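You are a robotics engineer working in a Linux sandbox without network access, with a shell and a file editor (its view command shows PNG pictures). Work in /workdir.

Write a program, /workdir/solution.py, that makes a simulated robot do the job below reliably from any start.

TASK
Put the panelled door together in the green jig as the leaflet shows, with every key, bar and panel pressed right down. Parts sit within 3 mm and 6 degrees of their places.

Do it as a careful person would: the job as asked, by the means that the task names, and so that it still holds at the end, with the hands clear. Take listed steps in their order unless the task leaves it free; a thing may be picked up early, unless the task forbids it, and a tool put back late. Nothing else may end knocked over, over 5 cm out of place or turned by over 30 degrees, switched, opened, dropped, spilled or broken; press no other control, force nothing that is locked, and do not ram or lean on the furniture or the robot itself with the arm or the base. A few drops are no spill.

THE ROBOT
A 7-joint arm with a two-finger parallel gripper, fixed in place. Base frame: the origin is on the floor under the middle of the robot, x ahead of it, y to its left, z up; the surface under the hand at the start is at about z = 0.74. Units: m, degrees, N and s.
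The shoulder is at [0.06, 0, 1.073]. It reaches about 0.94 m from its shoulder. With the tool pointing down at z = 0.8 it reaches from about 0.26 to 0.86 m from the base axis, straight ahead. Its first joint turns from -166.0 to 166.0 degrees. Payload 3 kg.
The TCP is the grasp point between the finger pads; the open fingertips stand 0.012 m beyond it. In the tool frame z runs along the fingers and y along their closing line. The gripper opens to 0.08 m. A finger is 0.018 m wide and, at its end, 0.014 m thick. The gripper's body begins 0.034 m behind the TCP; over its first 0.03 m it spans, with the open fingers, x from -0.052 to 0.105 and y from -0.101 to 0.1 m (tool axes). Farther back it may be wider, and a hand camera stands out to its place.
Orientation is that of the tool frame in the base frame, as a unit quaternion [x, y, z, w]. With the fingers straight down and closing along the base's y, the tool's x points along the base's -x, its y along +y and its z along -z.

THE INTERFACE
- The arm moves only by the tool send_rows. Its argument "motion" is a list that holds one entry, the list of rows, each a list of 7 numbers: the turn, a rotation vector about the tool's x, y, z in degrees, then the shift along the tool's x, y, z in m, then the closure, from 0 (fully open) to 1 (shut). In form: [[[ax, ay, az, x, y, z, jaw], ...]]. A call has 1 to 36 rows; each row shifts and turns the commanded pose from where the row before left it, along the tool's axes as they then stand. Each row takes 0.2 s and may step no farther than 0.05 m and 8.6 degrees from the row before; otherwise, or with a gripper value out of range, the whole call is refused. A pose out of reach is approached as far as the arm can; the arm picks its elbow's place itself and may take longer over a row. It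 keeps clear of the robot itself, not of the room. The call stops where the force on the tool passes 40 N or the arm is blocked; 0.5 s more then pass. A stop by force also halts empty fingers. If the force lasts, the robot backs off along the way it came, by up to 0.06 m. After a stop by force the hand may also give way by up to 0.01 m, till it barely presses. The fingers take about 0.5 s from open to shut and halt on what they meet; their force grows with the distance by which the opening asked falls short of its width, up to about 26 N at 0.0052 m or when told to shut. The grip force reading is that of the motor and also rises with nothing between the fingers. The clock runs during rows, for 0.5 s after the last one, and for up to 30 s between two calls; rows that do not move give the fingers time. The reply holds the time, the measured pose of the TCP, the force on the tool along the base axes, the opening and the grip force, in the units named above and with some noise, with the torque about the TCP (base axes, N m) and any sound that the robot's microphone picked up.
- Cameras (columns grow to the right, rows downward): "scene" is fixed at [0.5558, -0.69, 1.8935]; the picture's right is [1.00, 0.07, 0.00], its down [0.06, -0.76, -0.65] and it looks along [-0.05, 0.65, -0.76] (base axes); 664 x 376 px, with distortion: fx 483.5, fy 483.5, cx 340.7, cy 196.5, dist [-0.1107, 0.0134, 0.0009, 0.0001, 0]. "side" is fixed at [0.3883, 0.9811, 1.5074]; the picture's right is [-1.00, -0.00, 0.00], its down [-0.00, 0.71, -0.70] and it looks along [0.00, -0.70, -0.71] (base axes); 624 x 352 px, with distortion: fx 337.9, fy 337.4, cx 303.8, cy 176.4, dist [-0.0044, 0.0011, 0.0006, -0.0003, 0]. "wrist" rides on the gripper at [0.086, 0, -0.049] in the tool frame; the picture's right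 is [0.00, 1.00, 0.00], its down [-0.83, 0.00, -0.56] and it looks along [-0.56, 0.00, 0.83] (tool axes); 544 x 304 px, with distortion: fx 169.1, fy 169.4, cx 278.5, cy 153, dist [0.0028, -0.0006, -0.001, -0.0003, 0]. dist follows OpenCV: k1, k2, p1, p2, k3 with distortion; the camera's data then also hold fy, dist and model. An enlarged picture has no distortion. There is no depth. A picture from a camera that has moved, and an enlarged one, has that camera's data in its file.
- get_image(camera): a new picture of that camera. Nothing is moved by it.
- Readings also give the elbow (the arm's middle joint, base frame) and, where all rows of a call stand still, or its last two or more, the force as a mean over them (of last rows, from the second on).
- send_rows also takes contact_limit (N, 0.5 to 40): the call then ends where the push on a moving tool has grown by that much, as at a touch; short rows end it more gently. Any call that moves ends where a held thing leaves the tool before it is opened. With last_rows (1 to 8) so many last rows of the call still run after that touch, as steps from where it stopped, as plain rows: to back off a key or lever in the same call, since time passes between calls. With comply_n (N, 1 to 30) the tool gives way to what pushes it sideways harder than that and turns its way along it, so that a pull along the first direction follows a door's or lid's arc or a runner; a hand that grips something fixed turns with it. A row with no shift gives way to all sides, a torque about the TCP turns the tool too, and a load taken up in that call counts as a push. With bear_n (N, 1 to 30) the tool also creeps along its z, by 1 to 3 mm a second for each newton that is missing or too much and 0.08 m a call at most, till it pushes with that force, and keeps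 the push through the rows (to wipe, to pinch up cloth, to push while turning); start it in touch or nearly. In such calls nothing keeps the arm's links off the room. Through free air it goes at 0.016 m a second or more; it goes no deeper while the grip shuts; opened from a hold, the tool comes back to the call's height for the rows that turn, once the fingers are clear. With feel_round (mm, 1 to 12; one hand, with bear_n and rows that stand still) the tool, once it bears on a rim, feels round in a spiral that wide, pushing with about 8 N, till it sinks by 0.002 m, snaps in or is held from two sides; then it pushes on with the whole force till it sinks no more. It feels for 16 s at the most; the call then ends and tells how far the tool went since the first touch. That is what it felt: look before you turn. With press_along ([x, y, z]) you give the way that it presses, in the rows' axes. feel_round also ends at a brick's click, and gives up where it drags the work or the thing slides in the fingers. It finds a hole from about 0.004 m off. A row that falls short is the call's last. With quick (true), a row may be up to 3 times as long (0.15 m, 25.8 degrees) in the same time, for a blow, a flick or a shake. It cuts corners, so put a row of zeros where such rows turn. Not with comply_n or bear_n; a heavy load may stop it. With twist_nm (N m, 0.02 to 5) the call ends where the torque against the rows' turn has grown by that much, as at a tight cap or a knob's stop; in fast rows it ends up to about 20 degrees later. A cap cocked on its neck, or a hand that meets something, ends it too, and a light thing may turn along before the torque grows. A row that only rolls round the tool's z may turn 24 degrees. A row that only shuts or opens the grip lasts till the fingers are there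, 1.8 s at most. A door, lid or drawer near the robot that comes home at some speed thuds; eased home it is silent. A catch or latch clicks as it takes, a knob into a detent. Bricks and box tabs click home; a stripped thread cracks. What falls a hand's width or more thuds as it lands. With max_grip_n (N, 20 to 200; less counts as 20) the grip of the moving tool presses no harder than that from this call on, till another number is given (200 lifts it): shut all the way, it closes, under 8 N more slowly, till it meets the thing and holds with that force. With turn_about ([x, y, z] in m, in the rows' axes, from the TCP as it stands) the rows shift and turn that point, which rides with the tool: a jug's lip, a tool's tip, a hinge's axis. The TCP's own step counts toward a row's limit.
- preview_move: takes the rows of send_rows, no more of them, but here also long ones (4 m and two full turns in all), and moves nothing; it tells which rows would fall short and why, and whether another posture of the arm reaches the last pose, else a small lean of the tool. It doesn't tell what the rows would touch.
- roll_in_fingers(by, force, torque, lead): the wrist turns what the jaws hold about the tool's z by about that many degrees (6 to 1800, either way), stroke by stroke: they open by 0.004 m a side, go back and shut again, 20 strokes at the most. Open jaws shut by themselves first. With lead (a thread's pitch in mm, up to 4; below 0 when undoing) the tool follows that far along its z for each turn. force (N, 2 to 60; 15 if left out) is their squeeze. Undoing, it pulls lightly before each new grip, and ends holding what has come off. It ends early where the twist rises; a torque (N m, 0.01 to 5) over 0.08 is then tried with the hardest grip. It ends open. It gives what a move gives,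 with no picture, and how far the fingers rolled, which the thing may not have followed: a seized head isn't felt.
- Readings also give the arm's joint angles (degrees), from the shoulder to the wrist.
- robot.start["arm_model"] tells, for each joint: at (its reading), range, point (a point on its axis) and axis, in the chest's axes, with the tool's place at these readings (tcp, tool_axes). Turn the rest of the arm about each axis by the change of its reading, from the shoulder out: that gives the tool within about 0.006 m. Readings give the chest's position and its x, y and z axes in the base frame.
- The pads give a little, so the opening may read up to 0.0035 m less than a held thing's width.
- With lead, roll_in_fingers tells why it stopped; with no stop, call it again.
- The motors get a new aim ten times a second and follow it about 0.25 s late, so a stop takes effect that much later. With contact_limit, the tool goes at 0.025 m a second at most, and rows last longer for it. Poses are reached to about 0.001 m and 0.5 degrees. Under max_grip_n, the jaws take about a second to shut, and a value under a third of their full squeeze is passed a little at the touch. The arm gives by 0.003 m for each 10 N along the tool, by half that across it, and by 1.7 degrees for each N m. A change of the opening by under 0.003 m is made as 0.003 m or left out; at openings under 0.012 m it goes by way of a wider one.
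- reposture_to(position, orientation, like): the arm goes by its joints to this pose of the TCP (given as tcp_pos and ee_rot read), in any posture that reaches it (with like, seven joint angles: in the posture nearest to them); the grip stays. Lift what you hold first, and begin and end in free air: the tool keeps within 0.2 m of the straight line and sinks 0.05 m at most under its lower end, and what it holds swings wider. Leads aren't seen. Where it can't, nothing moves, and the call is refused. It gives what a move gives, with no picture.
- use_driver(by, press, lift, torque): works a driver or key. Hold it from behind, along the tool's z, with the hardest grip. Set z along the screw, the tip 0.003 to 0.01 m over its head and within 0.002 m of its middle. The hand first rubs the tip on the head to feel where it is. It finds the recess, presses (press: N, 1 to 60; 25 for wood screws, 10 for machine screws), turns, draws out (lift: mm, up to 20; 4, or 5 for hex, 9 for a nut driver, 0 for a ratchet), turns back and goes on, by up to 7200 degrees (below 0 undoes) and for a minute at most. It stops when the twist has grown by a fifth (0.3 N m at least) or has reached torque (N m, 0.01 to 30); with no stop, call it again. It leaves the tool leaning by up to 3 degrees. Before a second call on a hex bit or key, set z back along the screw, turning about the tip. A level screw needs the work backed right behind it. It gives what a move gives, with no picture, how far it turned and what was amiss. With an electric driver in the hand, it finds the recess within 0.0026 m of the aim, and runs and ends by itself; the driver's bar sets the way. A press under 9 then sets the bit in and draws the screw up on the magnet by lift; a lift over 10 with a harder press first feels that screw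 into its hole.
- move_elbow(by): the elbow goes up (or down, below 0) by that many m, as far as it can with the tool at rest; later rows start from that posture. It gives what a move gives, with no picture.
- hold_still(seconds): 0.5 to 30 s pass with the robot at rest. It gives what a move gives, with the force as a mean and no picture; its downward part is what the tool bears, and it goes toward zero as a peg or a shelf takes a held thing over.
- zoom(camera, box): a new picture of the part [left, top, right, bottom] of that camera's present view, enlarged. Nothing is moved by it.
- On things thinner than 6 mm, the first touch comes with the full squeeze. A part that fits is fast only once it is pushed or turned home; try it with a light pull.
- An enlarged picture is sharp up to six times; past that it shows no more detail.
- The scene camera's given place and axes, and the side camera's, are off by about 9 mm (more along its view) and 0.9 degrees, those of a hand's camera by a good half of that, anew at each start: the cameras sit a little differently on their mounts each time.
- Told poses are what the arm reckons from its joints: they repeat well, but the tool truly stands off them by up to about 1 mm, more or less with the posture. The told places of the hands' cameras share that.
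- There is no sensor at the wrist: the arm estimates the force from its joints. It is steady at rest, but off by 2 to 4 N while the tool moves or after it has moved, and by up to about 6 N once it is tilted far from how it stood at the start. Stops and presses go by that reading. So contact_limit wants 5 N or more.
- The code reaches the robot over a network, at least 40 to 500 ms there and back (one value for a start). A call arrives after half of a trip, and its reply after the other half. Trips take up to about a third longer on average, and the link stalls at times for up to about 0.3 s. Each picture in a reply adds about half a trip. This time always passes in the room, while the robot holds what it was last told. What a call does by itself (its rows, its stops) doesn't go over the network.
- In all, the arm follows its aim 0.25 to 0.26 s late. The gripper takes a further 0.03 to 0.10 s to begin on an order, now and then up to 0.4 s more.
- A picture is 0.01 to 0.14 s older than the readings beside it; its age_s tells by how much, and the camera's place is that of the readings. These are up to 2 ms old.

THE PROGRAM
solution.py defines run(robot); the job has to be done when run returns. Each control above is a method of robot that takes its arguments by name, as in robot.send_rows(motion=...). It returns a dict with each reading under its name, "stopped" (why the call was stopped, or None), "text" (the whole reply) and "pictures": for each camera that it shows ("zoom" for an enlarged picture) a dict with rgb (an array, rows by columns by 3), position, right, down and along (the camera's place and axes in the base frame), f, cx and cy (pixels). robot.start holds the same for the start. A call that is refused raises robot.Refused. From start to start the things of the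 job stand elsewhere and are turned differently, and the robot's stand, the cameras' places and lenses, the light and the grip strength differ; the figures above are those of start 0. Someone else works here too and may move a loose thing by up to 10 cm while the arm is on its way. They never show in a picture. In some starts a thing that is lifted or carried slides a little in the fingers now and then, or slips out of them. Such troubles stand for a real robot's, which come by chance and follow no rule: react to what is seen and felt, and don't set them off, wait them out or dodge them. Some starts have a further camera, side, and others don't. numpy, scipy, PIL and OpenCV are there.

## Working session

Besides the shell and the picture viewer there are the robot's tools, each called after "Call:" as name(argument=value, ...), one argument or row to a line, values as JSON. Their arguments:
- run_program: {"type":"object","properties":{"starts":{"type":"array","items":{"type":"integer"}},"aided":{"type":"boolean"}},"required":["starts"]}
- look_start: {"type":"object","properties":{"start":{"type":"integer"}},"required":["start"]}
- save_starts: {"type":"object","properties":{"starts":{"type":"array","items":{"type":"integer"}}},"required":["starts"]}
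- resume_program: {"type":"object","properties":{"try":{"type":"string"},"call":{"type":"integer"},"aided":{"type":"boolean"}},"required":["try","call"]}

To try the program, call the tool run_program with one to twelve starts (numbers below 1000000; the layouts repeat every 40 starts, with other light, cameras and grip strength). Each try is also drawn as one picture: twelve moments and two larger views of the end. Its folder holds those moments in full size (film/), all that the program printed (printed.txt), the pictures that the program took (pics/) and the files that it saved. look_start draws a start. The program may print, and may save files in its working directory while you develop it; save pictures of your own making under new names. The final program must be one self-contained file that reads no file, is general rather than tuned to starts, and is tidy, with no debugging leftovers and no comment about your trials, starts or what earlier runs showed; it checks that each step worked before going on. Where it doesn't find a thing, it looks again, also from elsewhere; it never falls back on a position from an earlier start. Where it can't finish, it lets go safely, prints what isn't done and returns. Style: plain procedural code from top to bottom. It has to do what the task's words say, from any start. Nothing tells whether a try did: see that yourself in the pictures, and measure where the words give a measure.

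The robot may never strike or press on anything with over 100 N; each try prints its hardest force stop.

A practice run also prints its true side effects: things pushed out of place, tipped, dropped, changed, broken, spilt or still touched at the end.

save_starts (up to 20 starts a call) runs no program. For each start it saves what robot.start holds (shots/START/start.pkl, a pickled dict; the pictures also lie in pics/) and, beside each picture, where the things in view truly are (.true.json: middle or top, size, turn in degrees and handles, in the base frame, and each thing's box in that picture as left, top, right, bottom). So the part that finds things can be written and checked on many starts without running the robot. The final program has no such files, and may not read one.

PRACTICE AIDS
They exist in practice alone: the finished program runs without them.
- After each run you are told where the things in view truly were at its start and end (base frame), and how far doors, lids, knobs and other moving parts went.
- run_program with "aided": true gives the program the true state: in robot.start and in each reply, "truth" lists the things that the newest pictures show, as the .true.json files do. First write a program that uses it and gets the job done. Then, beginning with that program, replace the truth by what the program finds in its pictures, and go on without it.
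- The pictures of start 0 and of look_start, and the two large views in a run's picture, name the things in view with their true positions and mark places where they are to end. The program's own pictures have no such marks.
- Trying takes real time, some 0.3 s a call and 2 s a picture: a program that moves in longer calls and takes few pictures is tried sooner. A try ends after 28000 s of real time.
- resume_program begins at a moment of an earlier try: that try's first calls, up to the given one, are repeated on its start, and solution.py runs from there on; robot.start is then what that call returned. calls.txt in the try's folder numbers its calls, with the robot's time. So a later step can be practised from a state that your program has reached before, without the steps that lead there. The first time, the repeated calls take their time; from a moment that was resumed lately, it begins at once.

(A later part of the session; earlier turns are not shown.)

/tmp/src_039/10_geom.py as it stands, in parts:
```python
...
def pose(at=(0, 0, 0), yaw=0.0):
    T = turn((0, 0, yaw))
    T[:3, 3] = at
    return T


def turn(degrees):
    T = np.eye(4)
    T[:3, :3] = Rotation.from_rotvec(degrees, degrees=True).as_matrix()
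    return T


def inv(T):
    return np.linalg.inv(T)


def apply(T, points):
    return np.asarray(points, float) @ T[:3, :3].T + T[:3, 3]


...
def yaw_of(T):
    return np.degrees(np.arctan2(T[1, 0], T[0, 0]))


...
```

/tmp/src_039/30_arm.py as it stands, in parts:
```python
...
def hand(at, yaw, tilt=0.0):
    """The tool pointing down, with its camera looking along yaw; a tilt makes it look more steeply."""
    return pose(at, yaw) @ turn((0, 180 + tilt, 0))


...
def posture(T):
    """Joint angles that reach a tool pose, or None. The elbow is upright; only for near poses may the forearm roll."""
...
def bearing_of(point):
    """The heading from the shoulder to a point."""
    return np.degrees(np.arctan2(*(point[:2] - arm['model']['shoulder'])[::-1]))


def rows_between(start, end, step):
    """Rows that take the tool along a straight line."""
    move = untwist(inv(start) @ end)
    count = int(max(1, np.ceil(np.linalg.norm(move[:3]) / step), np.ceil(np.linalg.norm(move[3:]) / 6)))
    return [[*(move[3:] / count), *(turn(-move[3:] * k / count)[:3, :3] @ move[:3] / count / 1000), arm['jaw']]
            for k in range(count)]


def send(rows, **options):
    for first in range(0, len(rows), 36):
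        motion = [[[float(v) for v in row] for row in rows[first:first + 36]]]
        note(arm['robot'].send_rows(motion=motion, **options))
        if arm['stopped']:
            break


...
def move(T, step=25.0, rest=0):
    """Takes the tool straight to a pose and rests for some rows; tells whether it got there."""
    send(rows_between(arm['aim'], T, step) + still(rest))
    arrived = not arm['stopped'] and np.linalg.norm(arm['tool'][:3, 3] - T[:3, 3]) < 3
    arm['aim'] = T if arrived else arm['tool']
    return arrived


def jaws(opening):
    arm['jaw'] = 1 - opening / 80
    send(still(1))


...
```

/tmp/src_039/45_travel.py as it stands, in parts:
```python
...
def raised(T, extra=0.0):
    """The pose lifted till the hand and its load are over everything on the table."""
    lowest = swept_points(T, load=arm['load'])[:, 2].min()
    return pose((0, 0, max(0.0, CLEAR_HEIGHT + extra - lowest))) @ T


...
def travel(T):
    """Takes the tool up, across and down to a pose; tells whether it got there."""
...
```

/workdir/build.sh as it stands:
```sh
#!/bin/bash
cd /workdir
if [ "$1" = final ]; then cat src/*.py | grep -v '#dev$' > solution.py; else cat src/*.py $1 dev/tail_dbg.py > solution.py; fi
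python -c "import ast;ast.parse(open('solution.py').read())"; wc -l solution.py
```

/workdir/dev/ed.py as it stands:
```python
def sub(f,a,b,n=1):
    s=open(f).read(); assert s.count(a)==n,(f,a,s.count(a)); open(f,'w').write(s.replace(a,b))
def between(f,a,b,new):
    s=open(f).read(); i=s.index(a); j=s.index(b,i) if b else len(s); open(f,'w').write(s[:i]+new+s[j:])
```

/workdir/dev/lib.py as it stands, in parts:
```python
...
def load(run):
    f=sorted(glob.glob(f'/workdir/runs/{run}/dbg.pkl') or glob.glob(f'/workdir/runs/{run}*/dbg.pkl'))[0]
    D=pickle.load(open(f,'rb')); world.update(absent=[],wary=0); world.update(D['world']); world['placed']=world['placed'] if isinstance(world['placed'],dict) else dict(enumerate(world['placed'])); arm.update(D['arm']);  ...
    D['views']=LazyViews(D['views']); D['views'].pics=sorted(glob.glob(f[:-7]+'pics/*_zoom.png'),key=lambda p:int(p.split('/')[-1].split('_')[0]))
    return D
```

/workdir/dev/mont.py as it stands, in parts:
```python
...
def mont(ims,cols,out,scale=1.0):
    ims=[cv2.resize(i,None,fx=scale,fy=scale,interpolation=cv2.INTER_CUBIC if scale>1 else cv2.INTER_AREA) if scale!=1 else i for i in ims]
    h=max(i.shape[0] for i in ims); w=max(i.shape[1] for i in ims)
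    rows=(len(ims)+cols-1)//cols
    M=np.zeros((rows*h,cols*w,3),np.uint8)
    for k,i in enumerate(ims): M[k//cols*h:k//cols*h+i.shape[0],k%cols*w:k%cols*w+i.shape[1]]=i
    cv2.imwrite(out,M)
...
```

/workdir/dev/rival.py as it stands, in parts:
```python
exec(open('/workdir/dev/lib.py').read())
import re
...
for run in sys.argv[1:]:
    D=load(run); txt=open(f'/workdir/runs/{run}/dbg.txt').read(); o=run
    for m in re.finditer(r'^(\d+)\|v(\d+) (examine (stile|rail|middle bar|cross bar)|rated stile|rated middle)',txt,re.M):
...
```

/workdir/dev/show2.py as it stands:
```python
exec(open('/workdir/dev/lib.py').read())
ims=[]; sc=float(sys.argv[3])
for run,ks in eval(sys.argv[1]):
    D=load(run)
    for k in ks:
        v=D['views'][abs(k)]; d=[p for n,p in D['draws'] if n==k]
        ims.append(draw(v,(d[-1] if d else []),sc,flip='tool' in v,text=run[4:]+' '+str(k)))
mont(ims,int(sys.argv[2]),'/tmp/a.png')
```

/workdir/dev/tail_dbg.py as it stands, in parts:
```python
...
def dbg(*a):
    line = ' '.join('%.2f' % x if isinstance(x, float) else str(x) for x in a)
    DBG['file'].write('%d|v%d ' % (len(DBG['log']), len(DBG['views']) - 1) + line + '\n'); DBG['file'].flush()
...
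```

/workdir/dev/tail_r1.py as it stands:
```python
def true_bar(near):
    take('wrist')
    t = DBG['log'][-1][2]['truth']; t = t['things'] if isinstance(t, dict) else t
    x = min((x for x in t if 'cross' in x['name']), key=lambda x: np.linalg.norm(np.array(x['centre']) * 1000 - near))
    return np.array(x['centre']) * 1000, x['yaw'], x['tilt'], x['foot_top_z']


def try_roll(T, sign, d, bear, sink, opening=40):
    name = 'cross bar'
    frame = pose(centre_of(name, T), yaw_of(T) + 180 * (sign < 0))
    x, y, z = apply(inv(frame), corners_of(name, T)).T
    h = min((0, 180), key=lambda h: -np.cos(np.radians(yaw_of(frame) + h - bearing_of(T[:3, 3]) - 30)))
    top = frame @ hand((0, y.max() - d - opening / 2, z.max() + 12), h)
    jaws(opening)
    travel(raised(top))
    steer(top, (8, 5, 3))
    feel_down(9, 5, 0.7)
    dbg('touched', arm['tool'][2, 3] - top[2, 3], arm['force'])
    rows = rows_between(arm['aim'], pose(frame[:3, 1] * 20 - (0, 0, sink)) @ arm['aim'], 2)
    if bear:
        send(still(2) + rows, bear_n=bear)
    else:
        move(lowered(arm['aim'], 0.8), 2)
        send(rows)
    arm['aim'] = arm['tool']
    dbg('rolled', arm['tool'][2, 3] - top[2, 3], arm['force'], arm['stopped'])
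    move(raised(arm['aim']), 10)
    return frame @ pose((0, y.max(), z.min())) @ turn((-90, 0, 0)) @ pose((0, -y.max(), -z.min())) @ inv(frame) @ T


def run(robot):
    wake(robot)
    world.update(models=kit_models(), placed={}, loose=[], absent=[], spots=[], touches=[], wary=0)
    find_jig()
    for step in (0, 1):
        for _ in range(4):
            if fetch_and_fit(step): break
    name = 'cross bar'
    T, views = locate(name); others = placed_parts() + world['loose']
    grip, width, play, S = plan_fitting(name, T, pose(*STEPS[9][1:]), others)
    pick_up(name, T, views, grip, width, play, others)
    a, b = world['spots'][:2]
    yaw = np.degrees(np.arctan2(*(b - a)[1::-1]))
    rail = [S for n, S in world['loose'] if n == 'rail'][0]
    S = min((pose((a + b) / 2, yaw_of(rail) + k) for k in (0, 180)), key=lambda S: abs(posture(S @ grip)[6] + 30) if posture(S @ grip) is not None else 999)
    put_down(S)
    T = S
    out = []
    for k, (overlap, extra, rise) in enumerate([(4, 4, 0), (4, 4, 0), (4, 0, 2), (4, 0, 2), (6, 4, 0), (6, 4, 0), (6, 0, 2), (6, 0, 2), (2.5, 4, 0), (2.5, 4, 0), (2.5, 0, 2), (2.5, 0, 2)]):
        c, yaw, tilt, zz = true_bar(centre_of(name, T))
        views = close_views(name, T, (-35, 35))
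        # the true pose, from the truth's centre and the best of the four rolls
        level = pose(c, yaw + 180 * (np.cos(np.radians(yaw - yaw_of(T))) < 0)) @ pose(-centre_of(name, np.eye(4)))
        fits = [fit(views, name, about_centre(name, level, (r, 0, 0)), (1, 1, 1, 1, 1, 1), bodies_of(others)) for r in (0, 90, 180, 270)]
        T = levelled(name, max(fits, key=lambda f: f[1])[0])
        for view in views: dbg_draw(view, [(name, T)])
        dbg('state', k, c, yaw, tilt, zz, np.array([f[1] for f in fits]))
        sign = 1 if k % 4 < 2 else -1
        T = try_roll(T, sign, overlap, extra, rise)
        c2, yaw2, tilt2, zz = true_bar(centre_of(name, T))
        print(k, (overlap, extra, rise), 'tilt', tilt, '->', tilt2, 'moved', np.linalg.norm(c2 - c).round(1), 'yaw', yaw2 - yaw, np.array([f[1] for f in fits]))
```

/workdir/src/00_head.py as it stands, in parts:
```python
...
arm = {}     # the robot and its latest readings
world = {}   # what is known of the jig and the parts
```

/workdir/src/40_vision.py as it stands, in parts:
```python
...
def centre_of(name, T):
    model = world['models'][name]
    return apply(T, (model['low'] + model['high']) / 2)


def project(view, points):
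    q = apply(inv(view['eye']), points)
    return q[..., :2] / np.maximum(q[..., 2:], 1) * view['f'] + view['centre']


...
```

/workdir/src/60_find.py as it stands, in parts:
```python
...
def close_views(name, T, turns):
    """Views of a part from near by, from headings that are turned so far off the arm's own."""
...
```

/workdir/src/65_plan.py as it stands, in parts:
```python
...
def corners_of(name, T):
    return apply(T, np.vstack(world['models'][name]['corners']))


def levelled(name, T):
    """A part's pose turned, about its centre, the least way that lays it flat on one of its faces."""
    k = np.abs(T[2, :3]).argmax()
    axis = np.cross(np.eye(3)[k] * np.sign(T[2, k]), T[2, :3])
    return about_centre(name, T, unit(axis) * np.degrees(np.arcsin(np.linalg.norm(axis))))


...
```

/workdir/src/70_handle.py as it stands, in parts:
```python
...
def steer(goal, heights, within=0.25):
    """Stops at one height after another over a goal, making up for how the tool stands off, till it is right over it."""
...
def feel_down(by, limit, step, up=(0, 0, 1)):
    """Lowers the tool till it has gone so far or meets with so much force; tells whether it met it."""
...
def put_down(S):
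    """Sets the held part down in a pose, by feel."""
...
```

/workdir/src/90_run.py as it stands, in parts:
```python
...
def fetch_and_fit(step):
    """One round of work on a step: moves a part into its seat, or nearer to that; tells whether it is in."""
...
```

Call:
run_program(
  starts=[2,7],
  aided=true,
)

```text
start 2: the program ran to its end; ended at 428 s after 293 calls; force stops 0; side effects: none; picture: runs/047_start2/film.png
truly, at the start (base frame, m): long mitred stile middle [0.234, 0.485, 0.757], turned 39.0 degrees; short mitred rail middle [0.353, 0.406, 0.757], turned 39.0 degrees; short cross bar middle [0.729, -0.033, 0.754], turned 47.0 degrees; long mitred stile middle [0.277, 0.432, 0.757], turned 39.0 degrees; short mitred rail middle [0.396, 0.354, 0.757], turned 39.0 degrees; short cross bar middle [0.758, -0.06, 0.754], turned 47.0 degrees; long middle bar middle [0.71, 0.012, 0.757], turned 47.0 degrees; walnut panel middle [0.77, -0.207, 0.758], turned -43.0 degrees; walnut panel middle [0.872, -0.096, 0.758], turned -43.0 degrees; oak panel middle [0.821, -0.152, 0.758], turned -43.0 degrees; oak panel middle [0.88, 0.021, 0.758], turned -43.0 degrees; walnut panel middle [0.922, -0.041, 0.758], turned -43.0 degrees; walnut panel middle [0.71, -0.165, 0.758], turned -43.0 degrees; butterfly key middle [0.201, 0.31, 0.76], turned 6.0 degrees; butterfly key middle [0.241, 0.26, 0.76], turned -15.0 degrees; butterfly key middle [0.251, 0.315, 0.76], turned -45.0 degrees
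truly, at the end (base frame, m): long mitred stile middle [0.475, 0.135, 0.763], turned -45.0 degrees; short mitred rail middle [0.353, 0.406, 0.757], turned 39.0 degrees; short cross bar middle [0.735, -0.032, 0.754], turned 48.0 degrees; long mitred stile middle [0.593, 0.254, 0.763], turned 135.0 degrees; short mitred rail middle [0.396, 0.354, 0.757], turned 39.0 degrees; short cross bar middle [0.741, -0.043, 0.754], turned 48.0 degrees; long middle bar middle [0.733, -0.011, 0.757], turned 48.0 degrees; walnut panel middle [0.77, -0.207, 0.758], turned -43.0 degrees; walnut panel middle [0.872, -0.097, 0.758], turned -43.0 degrees; oak panel middle [0.821, -0.152, 0.758], turned -43.0 degrees; oak panel middle [0.88, 0.021, 0.758], turned -43.0 degrees; walnut panel middle [0.923, -0.041, 0.758], turned -43.0 degrees; walnut panel middle [0.71, -0.165, 0.758], turned -43.0 degrees; butterfly key middle [0.201, 0.31, 0.76], turned 6.0 degrees; butterfly key middle [0.241, 0.26, 0.76], turned -15.0 degrees; butterfly key middle [0.251, 0.315, 0.76], turned -45.0 degrees
0 (4, 4, 0) tilt 0 -> 0 moved 2.2 yaw 0.0 [0. 0. 0. 0.]
1 (4, 4, 0) tilt 0 -> 90 moved 7.8 yaw 0.0 [0.82 0.64 0.42 0.66]
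2 (4, 0, 2) tilt 90 -> 0 moved 20.0 yaw 1.0 [0.61 0.52 0.43 0.66]
3 (4, 0, 2) tilt 0 -> 0 moved 1.0 yaw 0.0 [0.76 0.54 0.35 0.49]
4 (6, 4, 0) tilt 0 -> 43 moved 6.0 yaw 0.0 [0.71 0.38 0.2  0.57]
5 (6, 4, 0) tilt 43 -> 90 moved 3.0 yaw -1.0 [0.45 0.33 0.21 0.44]
6 (6, 0, 2) tilt 90 -> 90 moved 0.0 yaw 1.0 [0.63 0.56 0.49 0.81]
7 (6, 0, 2) tilt 90 -> 0 moved 17.7 yaw 0.0 [0.57 0.56 0.39 0.69]
8 (2.5, 4, 0) tilt 0 -> 90 moved 20.0 yaw 0.0 [0.63 0.45 0.27 0.54]
9 (2.5, 4, 0) tilt 90 -> 180 moved 9.2 yaw 0.0 [0.62 0.63 0.48 0.79]
10 (2.5, 0, 2) tilt 180 -> 0 moved 20.0 yaw 0.0 [0.75 0.74 0.79 0.82]
11 (2.5, 0, 2) tilt 0 -> 0 moved 0.0 yaw 0.0 [0.64 0.48 0.29 0.53]
real 301 s; cpu 22 s; MB 379 calls 293 placed 2

start 7: the program ran to its end; ended at 432 s after 292 calls; force stops 1, the hardest at 40 N; side effects: none; picture: runs/047_start7/film.png
truly, at the start (base frame, m): long mitred stile middle [0.503, 0.311, 0.757], turned -4.0 degrees; short mitred rail middle [0.493, 0.18, 0.757], turned -3.0 degrees; short cross bar middle [0.424, -0.421, 0.754], turned 0.0 degrees; long mitred stile middle [0.455, 0.25, 0.757], turned -3.0 degrees; short mitred rail middle [0.489, 0.112, 0.757], turned -3.0 degrees; short cross bar middle [0.424, -0.461, 0.754], turned 0.0 degrees; long middle bar middle [0.444, -0.377, 0.757], turned 0.0 degrees; walnut panel middle [0.324, -0.569, 0.758], turned -90.0 degrees; walnut panel middle [0.474, -0.569, 0.758], turned -90.0 degrees; oak panel middle [0.399, -0.569, 0.758], turned -90.0 degrees; oak panel middle [0.566, -0.495, 0.758], turned -90.0 degrees; walnut panel middle [0.549, -0.569, 0.758], turned -90.0 degrees; walnut panel middle [0.314, -0.497, 0.758], turned -90.0 degrees; butterfly key middle [0.319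, 0.212, 0.76], turned 150.0 degrees; butterfly key middle [0.27, 0.146, 0.747], turned 81.0 degrees; butterfly key middle [0.356, 0.181, 0.76], turned -87.0 degrees
truly, at the end (base frame, m): long mitred stile middle [0.382, -0.14, 0.763], turned -90.0 degrees; short mitred rail middle [0.496, 0.182, 0.757], turned 11.0 degrees; short cross bar middle [0.448, 0.232, 0.754], turned -3.0 degrees; long mitred stile middle [0.549, -0.139, 0.763], turned 90.0 degrees; short mitred rail middle [0.49, 0.112, 0.757], turned -3.0 degrees; short cross bar middle [0.424, -0.461, 0.754], turned 0.0 degrees; long middle bar middle [0.444, -0.377, 0.757], turned 0.0 degrees; walnut panel middle [0.324, -0.569, 0.758], turned -90.0 degrees; walnut panel middle [0.474, -0.569, 0.758], turned -90.0 degrees; oak panel middle [0.399, -0.569, 0.758], turned -90.0 degrees; oak panel middle [0.566, -0.495, 0.758], turned -90.0 degrees; walnut panel middle [0.549, -0.569, 0.758], turned -90.0 degrees; walnut panel middle [0.314, -0.497, 0.758], turned -90.0 degrees; butterfly key middle [0.319, 0.212, 0.76], turned 150.0 degrees; butterfly key middle [0.27, 0.146, 0.747], turned 81.0 degrees; butterfly key middle [0.356, 0.182, 0.76], turned -87.0 degrees
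0 (4, 4, 0) tilt 0 -> 0 moved 0.0 yaw 0.0 [0.88 0.57 0.36 0.58]
1 (4, 4, 0) tilt 0 -> 0 moved 0.0 yaw 0.0 [0.82 0.51 0.33 0.53]
2 (4, 0, 2) tilt 0 -> 90 moved 11.0 yaw 0.0 [0.84 0.5  0.37 0.51]
3 (4, 0, 2) tilt 90 -> 134 moved 5.4 yaw 0.0 [0.7  0.83 0.61 0.64]
4 (6, 4, 0) tilt 134 -> 90 moved 7.3 yaw 0.0 [0.51 0.45 0.52 0.5 ]
5 (6, 4, 0) tilt 90 -> 90 moved 0.0 yaw 0.0 [0.78 0.91 0.6  0.68]
6 (6, 0, 2) tilt 90 -> 180 moved 10.0 yaw 0.0 [0.75 0.86 0.57 0.55]
7 (6, 0, 2) tilt 180 -> 180 moved 0.0 yaw 0.0 [0.91 0.8  0.75 0.81]
8 (2.5, 4, 0) tilt 180 -> 180 moved 0.0 yaw 0.0 [0.86 0.7  0.81 0.76]
9 (2.5, 4, 0) tilt 180 -> 180 moved 0.0 yaw 0.0 [0.82 0.7  0.71 0.72]
10 (2.5, 0, 2) tilt 180 -> 180 moved 2.0 yaw 0.0 [0.82 0.72 0.72 0.73]
11 (2.5, 0, 2) tilt 180 -> 180 moved 2.0 yaw 0.0 [0.89 0.76 0.83 0.8 ]
real 294 s; cpu 22 s; MB 380 calls 292 placed 2
```

```bash
cd /workdir && export OMP_NUM_THREADS=1 && grep -h "touched\|rolled\|state\|STOP" runs/047_start7/dbg.txt | cut -c1-150; V=$(grep state runs/047_start7/dbg.txt | sed -E 's/^[0-9]+\|v([0-9]+).*/\1/' | tr '\n' ' '); echo $V; set -- $V; python dev/show2.py "[('047_start7',[-$1,-$4,-$5,-$8,-$8+1,$8])]" 2 1
```

```text
128|v35 state 0 [449. 247. 754.] -3.00 0 [0.748, 0.761] [0.88 0.57 0.36 0.58]
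134|v35 touched 4.52 [ 1.3 -0.4  0.5]
135|v35 rolled 4.92 [ 0.3 -1.7  6.3] None
142|v39 state 1 [449. 247. 754.] -3.00 0 [0.748, 0.761] [0.82 0.51 0.33 0.53]
148|v39 touched 4.96 [-4.7 -3.5 17. ]
149|v39 rolled 4.66 [-0.4 -4.1  2.7] None
156|v43 state 2 [449. 247. 754.] -3.00 0 [0.748, 0.761] [0.84 0.5  0.37 0.51]
162|v43 touched -0.18 [ 0.1 -0.4  1.1]
164|v43 rolled -2.78 [ 0.2 -1.4 -1.3] None
171|v47 state 3 [448. 236. 754.] -3.00 90 [0.748, 0.76] [0.7  0.83 0.61 0.64]
177|v47 touched -0.09 [-0.9 -3.1  1.8]
179|v47 rolled -2.89 [-2.  -1.  -0.8] None
186|v51 state 4 [448. 231. 756.] -3.00 134 [0.748, 0.765] [0.51 0.45 0.52 0.5 ]
192|v51 touched 3.81 [-0.1 -2.4  1.8]
193|v51 rolled 3.61 [ 0.4 -4.5  4.9] None
200|v55 state 5 [448. 238. 754.] -3.00 90 [0.748, 0.76] [0.78 0.91 0.6  0.68]
205|v55 touched 5.53 [-1.3 -0.9  1.6]
206|v55 rolled 5.73 [-0.3 -4.6  5.5] None
213|v59 state 6 [448. 238. 754.] -3.00 90 [0.748, 0.76] [0.75 0.86 0.57 0.55]
218|v59 touched -0.10 [-0.7 -2.4  0.1]
220|v59 rolled -3.00 [-0.6 -0.5 -0.4] None
227|v63 state 7 [448. 228. 754.] -3.00 180 [0.748, 0.761] [0.91 0.8  0.75 0.81]
232|v63 touched 0.00 [-0.1 -1.8  1.2]
234|v63 STOP send_rows stopped in row 3: the force on the tool passed its limit at 40 N (the readings are from after the stop); the commanded pose is 
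234|v63 rolled 0.40 [ 0.1 -1.9  1.7] stopped in row 3: the force on the tool passed its limit at 40 N (the readings are from after the stop); the comm
241|v67 state 8 [448. 228. 754.] -3.00 180 [0.748, 0.761] [0.86 0.7  0.81 0.76]
246|v67 touched 5.28 [-1.6 -3.1  3.7]
247|v67 rolled 5.18 [-1.4 -5.5  3.6] None
254|v71 state 9 [448. 228. 754.] -3.00 180 [0.748, 0.761] [0.82 0.7  0.71 0.72]
260|v71 touched 5.61 [ 1.5 -1.4 -0.1]
261|v71 rolled 5.21 [-1.2 -5.3  6.8] None
268|v75 state 10 [448. 228. 754.] -3.00 180 [0.748, 0.761] [0.82 0.72 0.72 0.73]
273|v75 touched 0.75 [-2.1 -2.8  2.3]
275|v75 rolled -1.85 [ 0.7 -0.3 -0.7] None
282|v79 state 11 [448. 230. 754.] -3.00 180 [0.748, 0.761] [0.89 0.76 0.83 0.8 ]
288|v79 touched 0.17 [-0.1 -1.   0.3]
290|v79 rolled -3.03 [-0.8 -1.3  0.8] None
35 39 43 47 51 55 59 63 67 71 75 79
```

View /tmp/a.png

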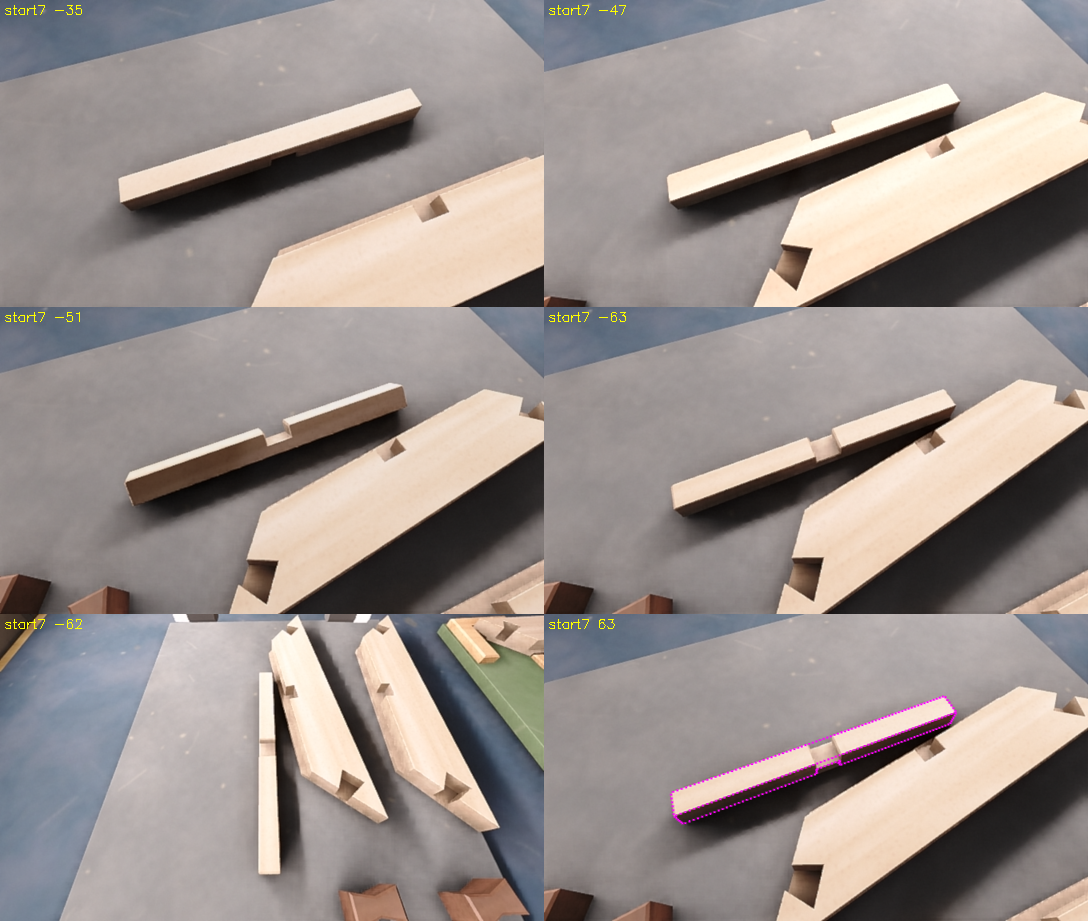

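```bash
cd /workdir && python - <<'E'
exec(open('dev/ed.py').read())
import shutil; shutil.copy('dev/tail_r1.py','dev/tail_r2.py')
f='dev/tail_r2.py'
between(f,'def try_roll','def run(',"""def try_roll(T, sign, d, bite, last, opening=40):
    name = 'cross bar'
    frame = pose(centre_of(name, T), yaw_of(T) + 180 * (sign < 0))
    x, y, z = apply(inv(frame), corners_of(name, T)).T
    h = min((0, 180), key=lambda h: -np.cos(np.radians(yaw_of(frame) + h - bearing_of(T[:3, 3]) - 30)))
    top = frame @ hand((0, y.max() - d - opening / 2, z.max() + 12), h)
    jaws(opening)
    travel(raised(top))
    steer(top, (8, 5, 3))
    feel_down(9, 5, 0.7)
    dbg('touched', arm['tool'][2, 3] - top[2, 3], arm['force'])
    arc = [apply(turn((-a, 0, 0)), (0, -d, np.ptp(z) - bite)) - (0, -d, np.ptp(z)) for a in range(0, last + 1, 10)]
    path = [arm['aim']] + [pose(frame[:3, :3] @ p) @ arm['aim'] for p in arc + [arc[-1] + (0, 8, 0)]]
    send(sum((rows_between(a, b, 2) for a, b in zip(path, path[1:])), []))
    arm['aim'] = arm['tool']
    dbg('rolled', arm['tool'][2, 3] - top[2, 3], arm['force'], arm['stopped'])
    move(raised(arm['aim']), 10)
    return frame @ pose((0, y.max(), z.min())) @ turn((-90, 0, 0)) @ pose((0, -y.max(), -z.min())) @ inv(frame) @ T


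""")
between(f,"    for step in (0, 1):","    name = 'cross bar'\n    T, views","""    for step in (0, 1, 2, 3):
        for _ in range(4):
            if fetch_and_fit(step): break
""")
between(f,"    a, b = world['spots'][:2]","    put_down(S)","""    a, b = world['spots'][2:4]
    along = np.degrees(np.arctan2(*(b - a)[1::-1])) + 90
    S = min((pose(a, along + k) for k in (0, 180)), key=lambda S: abs(posture(S @ grip)[6] + 30) if posture(S @ grip) is not None else 999)
""")
sub(f,"[(4, 4, 0), (4, 4, 0), (4, 0, 2), (4, 0, 2), (6, 4, 0), (6, 4, 0), (6, 0, 2), (6, 0, 2), (2.5, 4, 0), (2.5, 4, 0), (2.5, 0, 2), (2.5, 0, 2)]","[(d, b, 70) for d, b in ((4.5, 1.2), (3.5, 1.2), (5.5, 1.2), (4.5, 2.2)) for _ in range(4)]")
sub(f,"sign = 1 if k % 4 < 2 else -1","sign = -np.sign((centre_of(name, T) - a) @ pose(yaw=yaw_of(T))[:3, 1] + 14 * (k % 2 - 0.5) * 0 - (12 if k % 6 < 3 else -12) * 2)")
sub(f,"    a, b = world['spots'][2:4]","    a, b = world['spots'][2:4]")
sub(f,"        c, yaw, tilt, zz = true_bar(centre_of(name, T))\n        views = close_views(name, T, (-35, 35))","        views = close_views(name, T, (-35, 35))\n        c, yaw, tilt, zz = true_bar(centre_of(name, T))")
sub(f,"T = levelled(name, max(fits, key=lambda f: f[1])[0])","T = levelled(name, max(fits[1::2] if 45 < tilt < 135 else fits[::2], key=lambda f: f[1])[0])")
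E
./build.sh dev/tail_r2.py
```

```text
1664 solution.py
```

Call:
run_program(
  starts=[2,7,25],
  aided=true,
)

```text
start 2: the program ran to its end; ended at 609 s after 409 calls; force stops 0; side effects: none; picture: runs/048_start2/film.png
truly, at the start (base frame, m): long mitred stile middle [0.234, 0.485, 0.757], turned 39.0 degrees; short mitred rail middle [0.353, 0.406, 0.757], turned 39.0 degrees; short cross bar middle [0.729, -0.033, 0.754], turned 47.0 degrees; long mitred stile middle [0.277, 0.432, 0.757], turned 39.0 degrees; short mitred rail middle [0.396, 0.354, 0.757], turned 39.0 degrees; short cross bar middle [0.758, -0.06, 0.754], turned 47.0 degrees; long middle bar middle [0.71, 0.012, 0.757], turned 47.0 degrees; walnut panel middle [0.77, -0.207, 0.758], turned -43.0 degrees; walnut panel middle [0.872, -0.096, 0.758], turned -43.0 degrees; oak panel middle [0.821, -0.152, 0.758], turned -43.0 degrees; oak panel middle [0.88, 0.021, 0.758], turned -43.0 degrees; walnut panel middle [0.922, -0.041, 0.758], turned -43.0 degrees; walnut panel middle [0.71, -0.165, 0.758], turned -43.0 degrees; butterfly key middle [0.201, 0.31, 0.76], turned 6.0 degrees; butterfly key middle [0.241, 0.26, 0.76], turned -15.0 degrees; butterfly key middle [0.251, 0.315, 0.76], turned -45.0 degrees
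truly, at the end (base frame, m): long mitred stile middle [0.475, 0.135, 0.763], turned -45.0 degrees; short mitred rail middle [0.449, 0.28, 0.763], turned -135.0 degrees; short cross bar middle [0.386, 0.366, 0.754], turned 38.0 degrees; long mitred stile middle [0.594, 0.254, 0.763], turned 135.0 degrees; short mitred rail middle [0.62, 0.109, 0.763], turned 45.0 degrees; short cross bar middle [0.758, -0.06, 0.754], turned 47.0 degrees; long middle bar middle [0.71, 0.012, 0.757], turned 47.0 degrees; walnut panel middle [0.77, -0.207, 0.758], turned -43.0 degrees; walnut panel middle [0.872, -0.096, 0.758], turned -43.0 degrees; oak panel middle [0.821, -0.152, 0.758], turned -43.0 degrees; oak panel middle [0.88, 0.021, 0.758], turned -43.0 degrees; walnut panel middle [0.922, -0.041, 0.758], turned -43.0 degrees; walnut panel middle [0.71, -0.165, 0.758], turned -43.0 degrees; butterfly key middle [0.201, 0.31, 0.76], turned 6.0 degrees; butterfly key middle [0.241, 0.26, 0.76], turned -15.0 degrees; butterfly key middle [0.251, 0.315, 0.76], turned -45.0 degrees
0 (4.5, 1.2, 70) tilt 0 -> 90 moved 6.4 yaw 0.0 [0.84 0.67 0.47 0.6 ]
1 (4.5, 1.2, 70) tilt 90 -> 180 moved 9.2 yaw 0.0 [0.66 0.7  0.64 0.79]
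2 (4.5, 1.2, 70) tilt 180 -> 90 moved 8.6 yaw 0.0 [0.73 0.66 0.71 0.68]
3 (4.5, 1.2, 70) tilt 90 -> 90 moved 3.6 yaw 0.0 [0.66 0.86 0.6  0.65]
4 (3.5, 1.2, 70) tilt 90 -> 180 moved 8.6 yaw 0.0 [0.57 0.65 0.54 0.63]
5 (3.5, 1.2, 70) tilt 180 -> 90 moved 9.2 yaw 0.0 [0.76 0.75 0.77 0.69]
6 (3.5, 1.2, 70) tilt 90 -> 180 moved 8.5 yaw 0.0 [0.54 0.65 0.63 0.72]
7 (3.5, 1.2, 70) tilt 180 -> 180 moved 2.2 yaw 0.0 [0.74 0.68 0.76 0.66]
8 (5.5, 1.2, 70) tilt 180 -> 180 moved 1.0 yaw 0.0 [0.72 0.7  0.71 0.68]
9 (5.5, 1.2, 70) tilt 180 -> 180 moved 1.0 yaw 0.0 [0.77 0.76 0.81 0.71]
10 (5.5, 1.2, 70) tilt 180 -> 180 moved 1.0 yaw 0.0 [0.78 0.78 0.74 0.82]
11 (5.5, 1.2, 70) tilt 180 -> 180 moved 1.0 yaw 0.0 [0.83 0.81 0.79 0.83]
12 (4.5, 2.2, 70) tilt 180 -> 90 moved 7.1 yaw -1.0 [0.79 0.77 0.75 0.81]
13 (4.5, 2.2, 70) tilt 90 -> 0 moved 7.8 yaw 0.0 [0.68 0.87 0.62 0.65]
14 (4.5, 2.2, 70) tilt 0 -> 90 moved 6.4 yaw 0.0 [0.86 0.69 0.5  0.54]
15 (4.5, 2.2, 70) tilt 90 -> 180 moved 7.8 yaw -1.0 [0.69 0.81 0.62 0.64]
real 407 s; cpu 24 s; MB 379 calls 409 placed 4

start 7: the program ran to its end; ended at 627 s after 408 calls; force stops 1, the hardest at 40 N; side effects: none; picture: runs/048_start7/film.png
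truly, at the start (base frame, m): long mitred stile middle [0.503, 0.311, 0.757], turned -4.0 degrees; short mitred rail middle [0.493, 0.18, 0.757], turned -3.0 degrees; short cross bar middle [0.424, -0.421, 0.754], turned 0.0 degrees; long mitred stile middle [0.455, 0.25, 0.757], turned -3.0 degrees; short mitred rail middle [0.489, 0.112, 0.757], turned -3.0 degrees; short cross bar middle [0.424, -0.461, 0.754], turned 0.0 degrees; long middle bar middle [0.444, -0.377, 0.757], turned 0.0 degrees; walnut panel middle [0.324, -0.569, 0.758], turned -90.0 degrees; walnut panel middle [0.474, -0.569, 0.758], turned -90.0 degrees; oak panel middle [0.399, -0.569, 0.758], turned -90.0 degrees; oak panel middle [0.566, -0.495, 0.758], turned -90.0 degrees; walnut panel middle [0.549, -0.569, 0.758], turned -90.0 degrees; walnut panel middle [0.314, -0.497, 0.758], turned -90.0 degrees; butterfly key middle [0.319, 0.212, 0.76], turned 150.0 degrees; butterfly key middle [0.27, 0.146, 0.747], turned 81.0 degrees; butterfly key middle [0.356, 0.181, 0.76], turned -87.0 degrees
truly, at the end (base frame, m): long mitred stile middle [0.381, -0.14, 0.763], turned -90.0 degrees; short mitred rail middle [0.465, -0.019, 0.763], turned -180.0 degrees; short cross bar middle [0.491, 0.133, 0.754], turned -3.0 degrees; long mitred stile middle [0.549, -0.14, 0.763], turned 90.0 degrees; short mitred rail middle [0.465, -0.261, 0.763], turned 0.0 degrees; short cross bar middle [0.424, -0.461, 0.754], turned 0.0 degrees; long middle bar middle [0.444, -0.377, 0.757], turned 0.0 degrees; walnut panel middle [0.324, -0.569, 0.758], turned -90.0 degrees; walnut panel middle [0.474, -0.569, 0.758], turned -90.0 degrees; oak panel middle [0.399, -0.569, 0.758], turned -90.0 degrees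; oak panel middle [0.566, -0.495, 0.758], turned -90.0 degrees; walnut panel middle [0.549, -0.569, 0.758], turned -90.0 degrees; walnut panel middle [0.314, -0.497, 0.758], turned -90.0 degrees; butterfly key middle [0.319, 0.212, 0.76], turned 150.0 degrees; butterfly key middle [0.27, 0.146, 0.747], turned 81.0 degrees; butterfly key middle [0.356, 0.181, 0.76], turned -87.0 degrees
0 (4.5, 1.2, 70) tilt 0 -> 90 moved 7.1 yaw 1.0 [0.94 0.73 0.48 0.56]
1 (4.5, 1.2, 70) tilt 90 -> 90 moved 0.0 yaw 0.0 [0.72 0.76 0.62 0.85]
2 (4.5, 1.2, 70) tilt 90 -> 180 moved 10.0 yaw 0.0 [0.7  0.76 0.59 0.81]
3 (4.5, 1.2, 70) tilt 180 -> 180 moved 2.0 yaw 0.0 [0.86 0.81 0.8  0.81]
4 (3.5, 1.2, 70) tilt 180 -> 180 moved 1.0 yaw 0.0 [0.86 0.8  0.79 0.81]
5 (3.5, 1.2, 70) tilt 180 -> 180 moved 1.0 yaw 0.0 [0.9  0.84 0.83 0.85]
6 (3.5, 1.2, 70) tilt 180 -> 135 moved 5.5 yaw -1.0 [0.9  0.78 0.82 0.8 ]
7 (3.5, 1.2, 70) tilt 135 -> 90 moved 9.3 yaw 1.0 [0.43 0.49 0.45 0.59]
8 (5.5, 1.2, 70) tilt 90 -> 90 moved 0.0 yaw 0.0 [0.77 0.89 0.58 0.75]
9 (5.5, 1.2, 70) tilt 90 -> 90 moved 1.0 yaw 0.0 [0.57 0.93 0.56 0.78]
10 (5.5, 1.2, 70) tilt 90 -> 90 moved 0.0 yaw 0.0 [0.71 0.95 0.6  0.75]
11 (5.5, 1.2, 70) tilt 90 -> 90 moved 1.0 yaw 0.0 [0.64 0.95 0.59 0.75]
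12 (4.5, 2.2, 70) tilt 90 -> 180 moved 9.1 yaw 0.0 [0.65 0.88 0.6  0.7 ]
13 (4.5, 2.2, 70) tilt 180 -> 90 moved 7.0 yaw 0.0 [0.87 0.84 0.8  0.83]
14 (4.5, 2.2, 70) tilt 90 -> 180 moved 9.0 yaw -1.0 [0.76 0.75 0.6  0.83]
15 (4.5, 2.2, 70) tilt 180 -> 90 moved 6.0 yaw 1.0 [0.86 0.82 0.77 0.82]
real 406 s; cpu 23 s; MB 380 calls 408 placed 4

start 25: the program ran to its end; ended at 591 s after 409 calls; force stops 0; side effects: none; picture: runs/048_start25/film.png
truly, at the start (base frame, m): long mitred stile middle [0.204, 0.587, 0.757], turned 43.0 degrees; short mitred rail middle [0.328, 0.516, 0.757], turned 43.0 degrees; short cross bar middle [0.714, 0.045, 0.754], turned 44.0 degrees; long mitred stile middle [0.251, 0.537, 0.757], turned 43.0 degrees; short mitred rail middle [0.374, 0.467, 0.757], turned 43.0 degrees; short cross bar middle [0.742, 0.016, 0.754], turned 44.0 degrees; long middle bar middle [0.698, 0.09, 0.757], turned 44.0 degrees; walnut panel middle [0.745, -0.131, 0.758], turned -46.0 degrees; walnut panel middle [0.853, -0.026, 0.758], turned -46.0 degrees; oak panel middle [0.799, -0.079, 0.758], turned -46.0 degrees; oak panel middle [0.867, 0.091, 0.758], turned -46.0 degrees; walnut panel middle [0.939, 0.037, 0.758], turned 13.0 degrees; walnut panel middle [0.688, -0.086, 0.758], turned -46.0 degrees; butterfly key middle [0.199, 0.388, 0.76], turned -57.0 degrees; butterfly key middle [0.237, 0.347, 0.76], turned -49.0 degrees; butterfly key middle [0.232, 0.418, 0.76], turned -41.0 degrees
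truly, at the end (base frame, m): long mitred stile middle [0.474, 0.206, 0.763], turned -45.0 degrees; short mitred rail middle [0.448, 0.351, 0.763], turned -135.0 degrees; short cross bar middle [0.355, 0.49, 0.754], turned 43.0 degrees; long mitred stile middle [0.593, 0.325, 0.763], turned 135.0 degrees; short mitred rail middle [0.619, 0.18, 0.763], turned 45.0 degrees; short cross bar middle [0.742, 0.016, 0.754], turned 44.0 degrees; long middle bar middle [0.698, 0.09, 0.757], turned 44.0 degrees; walnut panel middle [0.745, -0.131, 0.758], turned -46.0 degrees; walnut panel middle [0.853, -0.026, 0.758], turned -46.0 degrees; oak panel middle [0.799, -0.079, 0.758], turned -46.0 degrees; oak panel middle [0.867, 0.091, 0.758], turned -46.0 degrees; walnut panel middle [0.939, 0.037, 0.758], turned 13.0 degrees; walnut panel middle [0.688, -0.086, 0.758], turned -46.0 degrees; butterfly key middle [0.199, 0.388, 0.76], turned -57.0 degrees; butterfly key middle [0.237, 0.347, 0.76], turned -49.0 degrees; butterfly key middle [0.232, 0.418, 0.76], turned -41.0 degrees
0 (4.5, 1.2, 70) tilt 0 -> 90 moved 7.8 yaw 0.0 [0.83 0.72 0.51 0.67]
1 (4.5, 1.2, 70) tilt 90 -> 180 moved 8.6 yaw -1.0 [0.37 0.65 0.51 0.75]
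2 (4.5, 1.2, 70) tilt 180 -> 180 moved 1.4 yaw 0.0 [0.67 0.75 0.8  0.75]
3 (4.5, 1.2, 70) tilt 180 -> 180 moved 2.8 yaw 0.0 [0.65 0.69 0.77 0.66]
4 (3.5, 1.2, 70) tilt 180 -> 90 moved 7.8 yaw 0.0 [0.67 0.73 0.67 0.73]
5 (3.5, 1.2, 70) tilt 90 -> 90 moved 3.6 yaw 0.0 [0.51 0.6  0.56 0.75]
6 (3.5, 1.2, 70) tilt 90 -> 180 moved 7.8 yaw 1.0 [0.49 0.69 0.5  0.81]
7 (3.5, 1.2, 70) tilt 180 -> 90 moved 8.5 yaw 0.0 [0.61 0.67 0.75 0.73]
8 (5.5, 1.2, 70) tilt 90 -> 90 moved 0.0 yaw 0.0 [0.65 0.83 0.55 0.62]
9 (5.5, 1.2, 70) tilt 90 -> 90 moved 0.0 yaw -1.0 [0.64 0.76 0.56 0.69]
10 (5.5, 1.2, 70) tilt 90 -> 90 moved 1.0 yaw 1.0 [0.62 0.77 0.58 0.69]
11 (5.5, 1.2, 70) tilt 90 -> 90 moved 2.8 yaw -1.0 [0.65 0.81 0.59 0.71]
12 (4.5, 2.2, 70) tilt 90 -> 90 moved 2.8 yaw 1.0 [0.66 0.79 0.58 0.74]
13 (4.5, 2.2, 70) tilt 90 -> 140 moved 6.4 yaw 0.0 [0.81 0.91 0.57 0.75]
14 (4.5, 2.2, 70) tilt 140 -> 90 moved 11.0 yaw 0.0 [0.35 0.56 0.52 0.52]
15 (4.5, 2.2, 70) tilt 90 -> 180 moved 8.5 yaw 0.0 [0.53 0.8  0.53 0.68]
real 398 s; cpu 23 s; MB 379 calls 409 placed 4
```

```bash
cd /workdir && export OMP_NUM_THREADS=1 && cat > /tmp/t1.py <<'E'
exec(open('/workdir/dev/lib.py').read())
import re
ims=[]
for run,ks in (('048_start7',(0,1,3,7)),('048_start25',(1,2)),('048_start2',(2,3))):
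    D=load(run); st={int(m.group(2)):int(m.group(1)) for m in re.finditer(r'\|v(\d+) state (\d+)',open(f'runs/{run}/dbg.txt').read())}
    for k in ks:
        for n in (st[k]-2,st[k]-1):
            v=D['views'][n]; T=[p for m,p in D['draws'] if m==n][-1][0][1]
            c=project(v,centre_of('cross bar',T)); s=np.linalg.norm(project(v,centre_of('cross bar',T)+v['eye'][:3,0]*22)-c)
            im=cv2.getRectSubPix(v['image'].clip(0,255).astype(np.uint8),(int(2*s),int(2*s)),tuple(map(float,c)))
            im=cv2.resize(im[::-1,::-1,::-1],(270,270),interpolation=cv2.INTER_CUBIC); cv2.putText(im,f'{run[4:]} {k} s={s/22:.1f}',(4,14),0,0.45,(0,255,255),1); ims.append(im)
mont(ims,4,'/tmp/a.png')
E
python /tmp/t1.py
```

```text
(no output)
```

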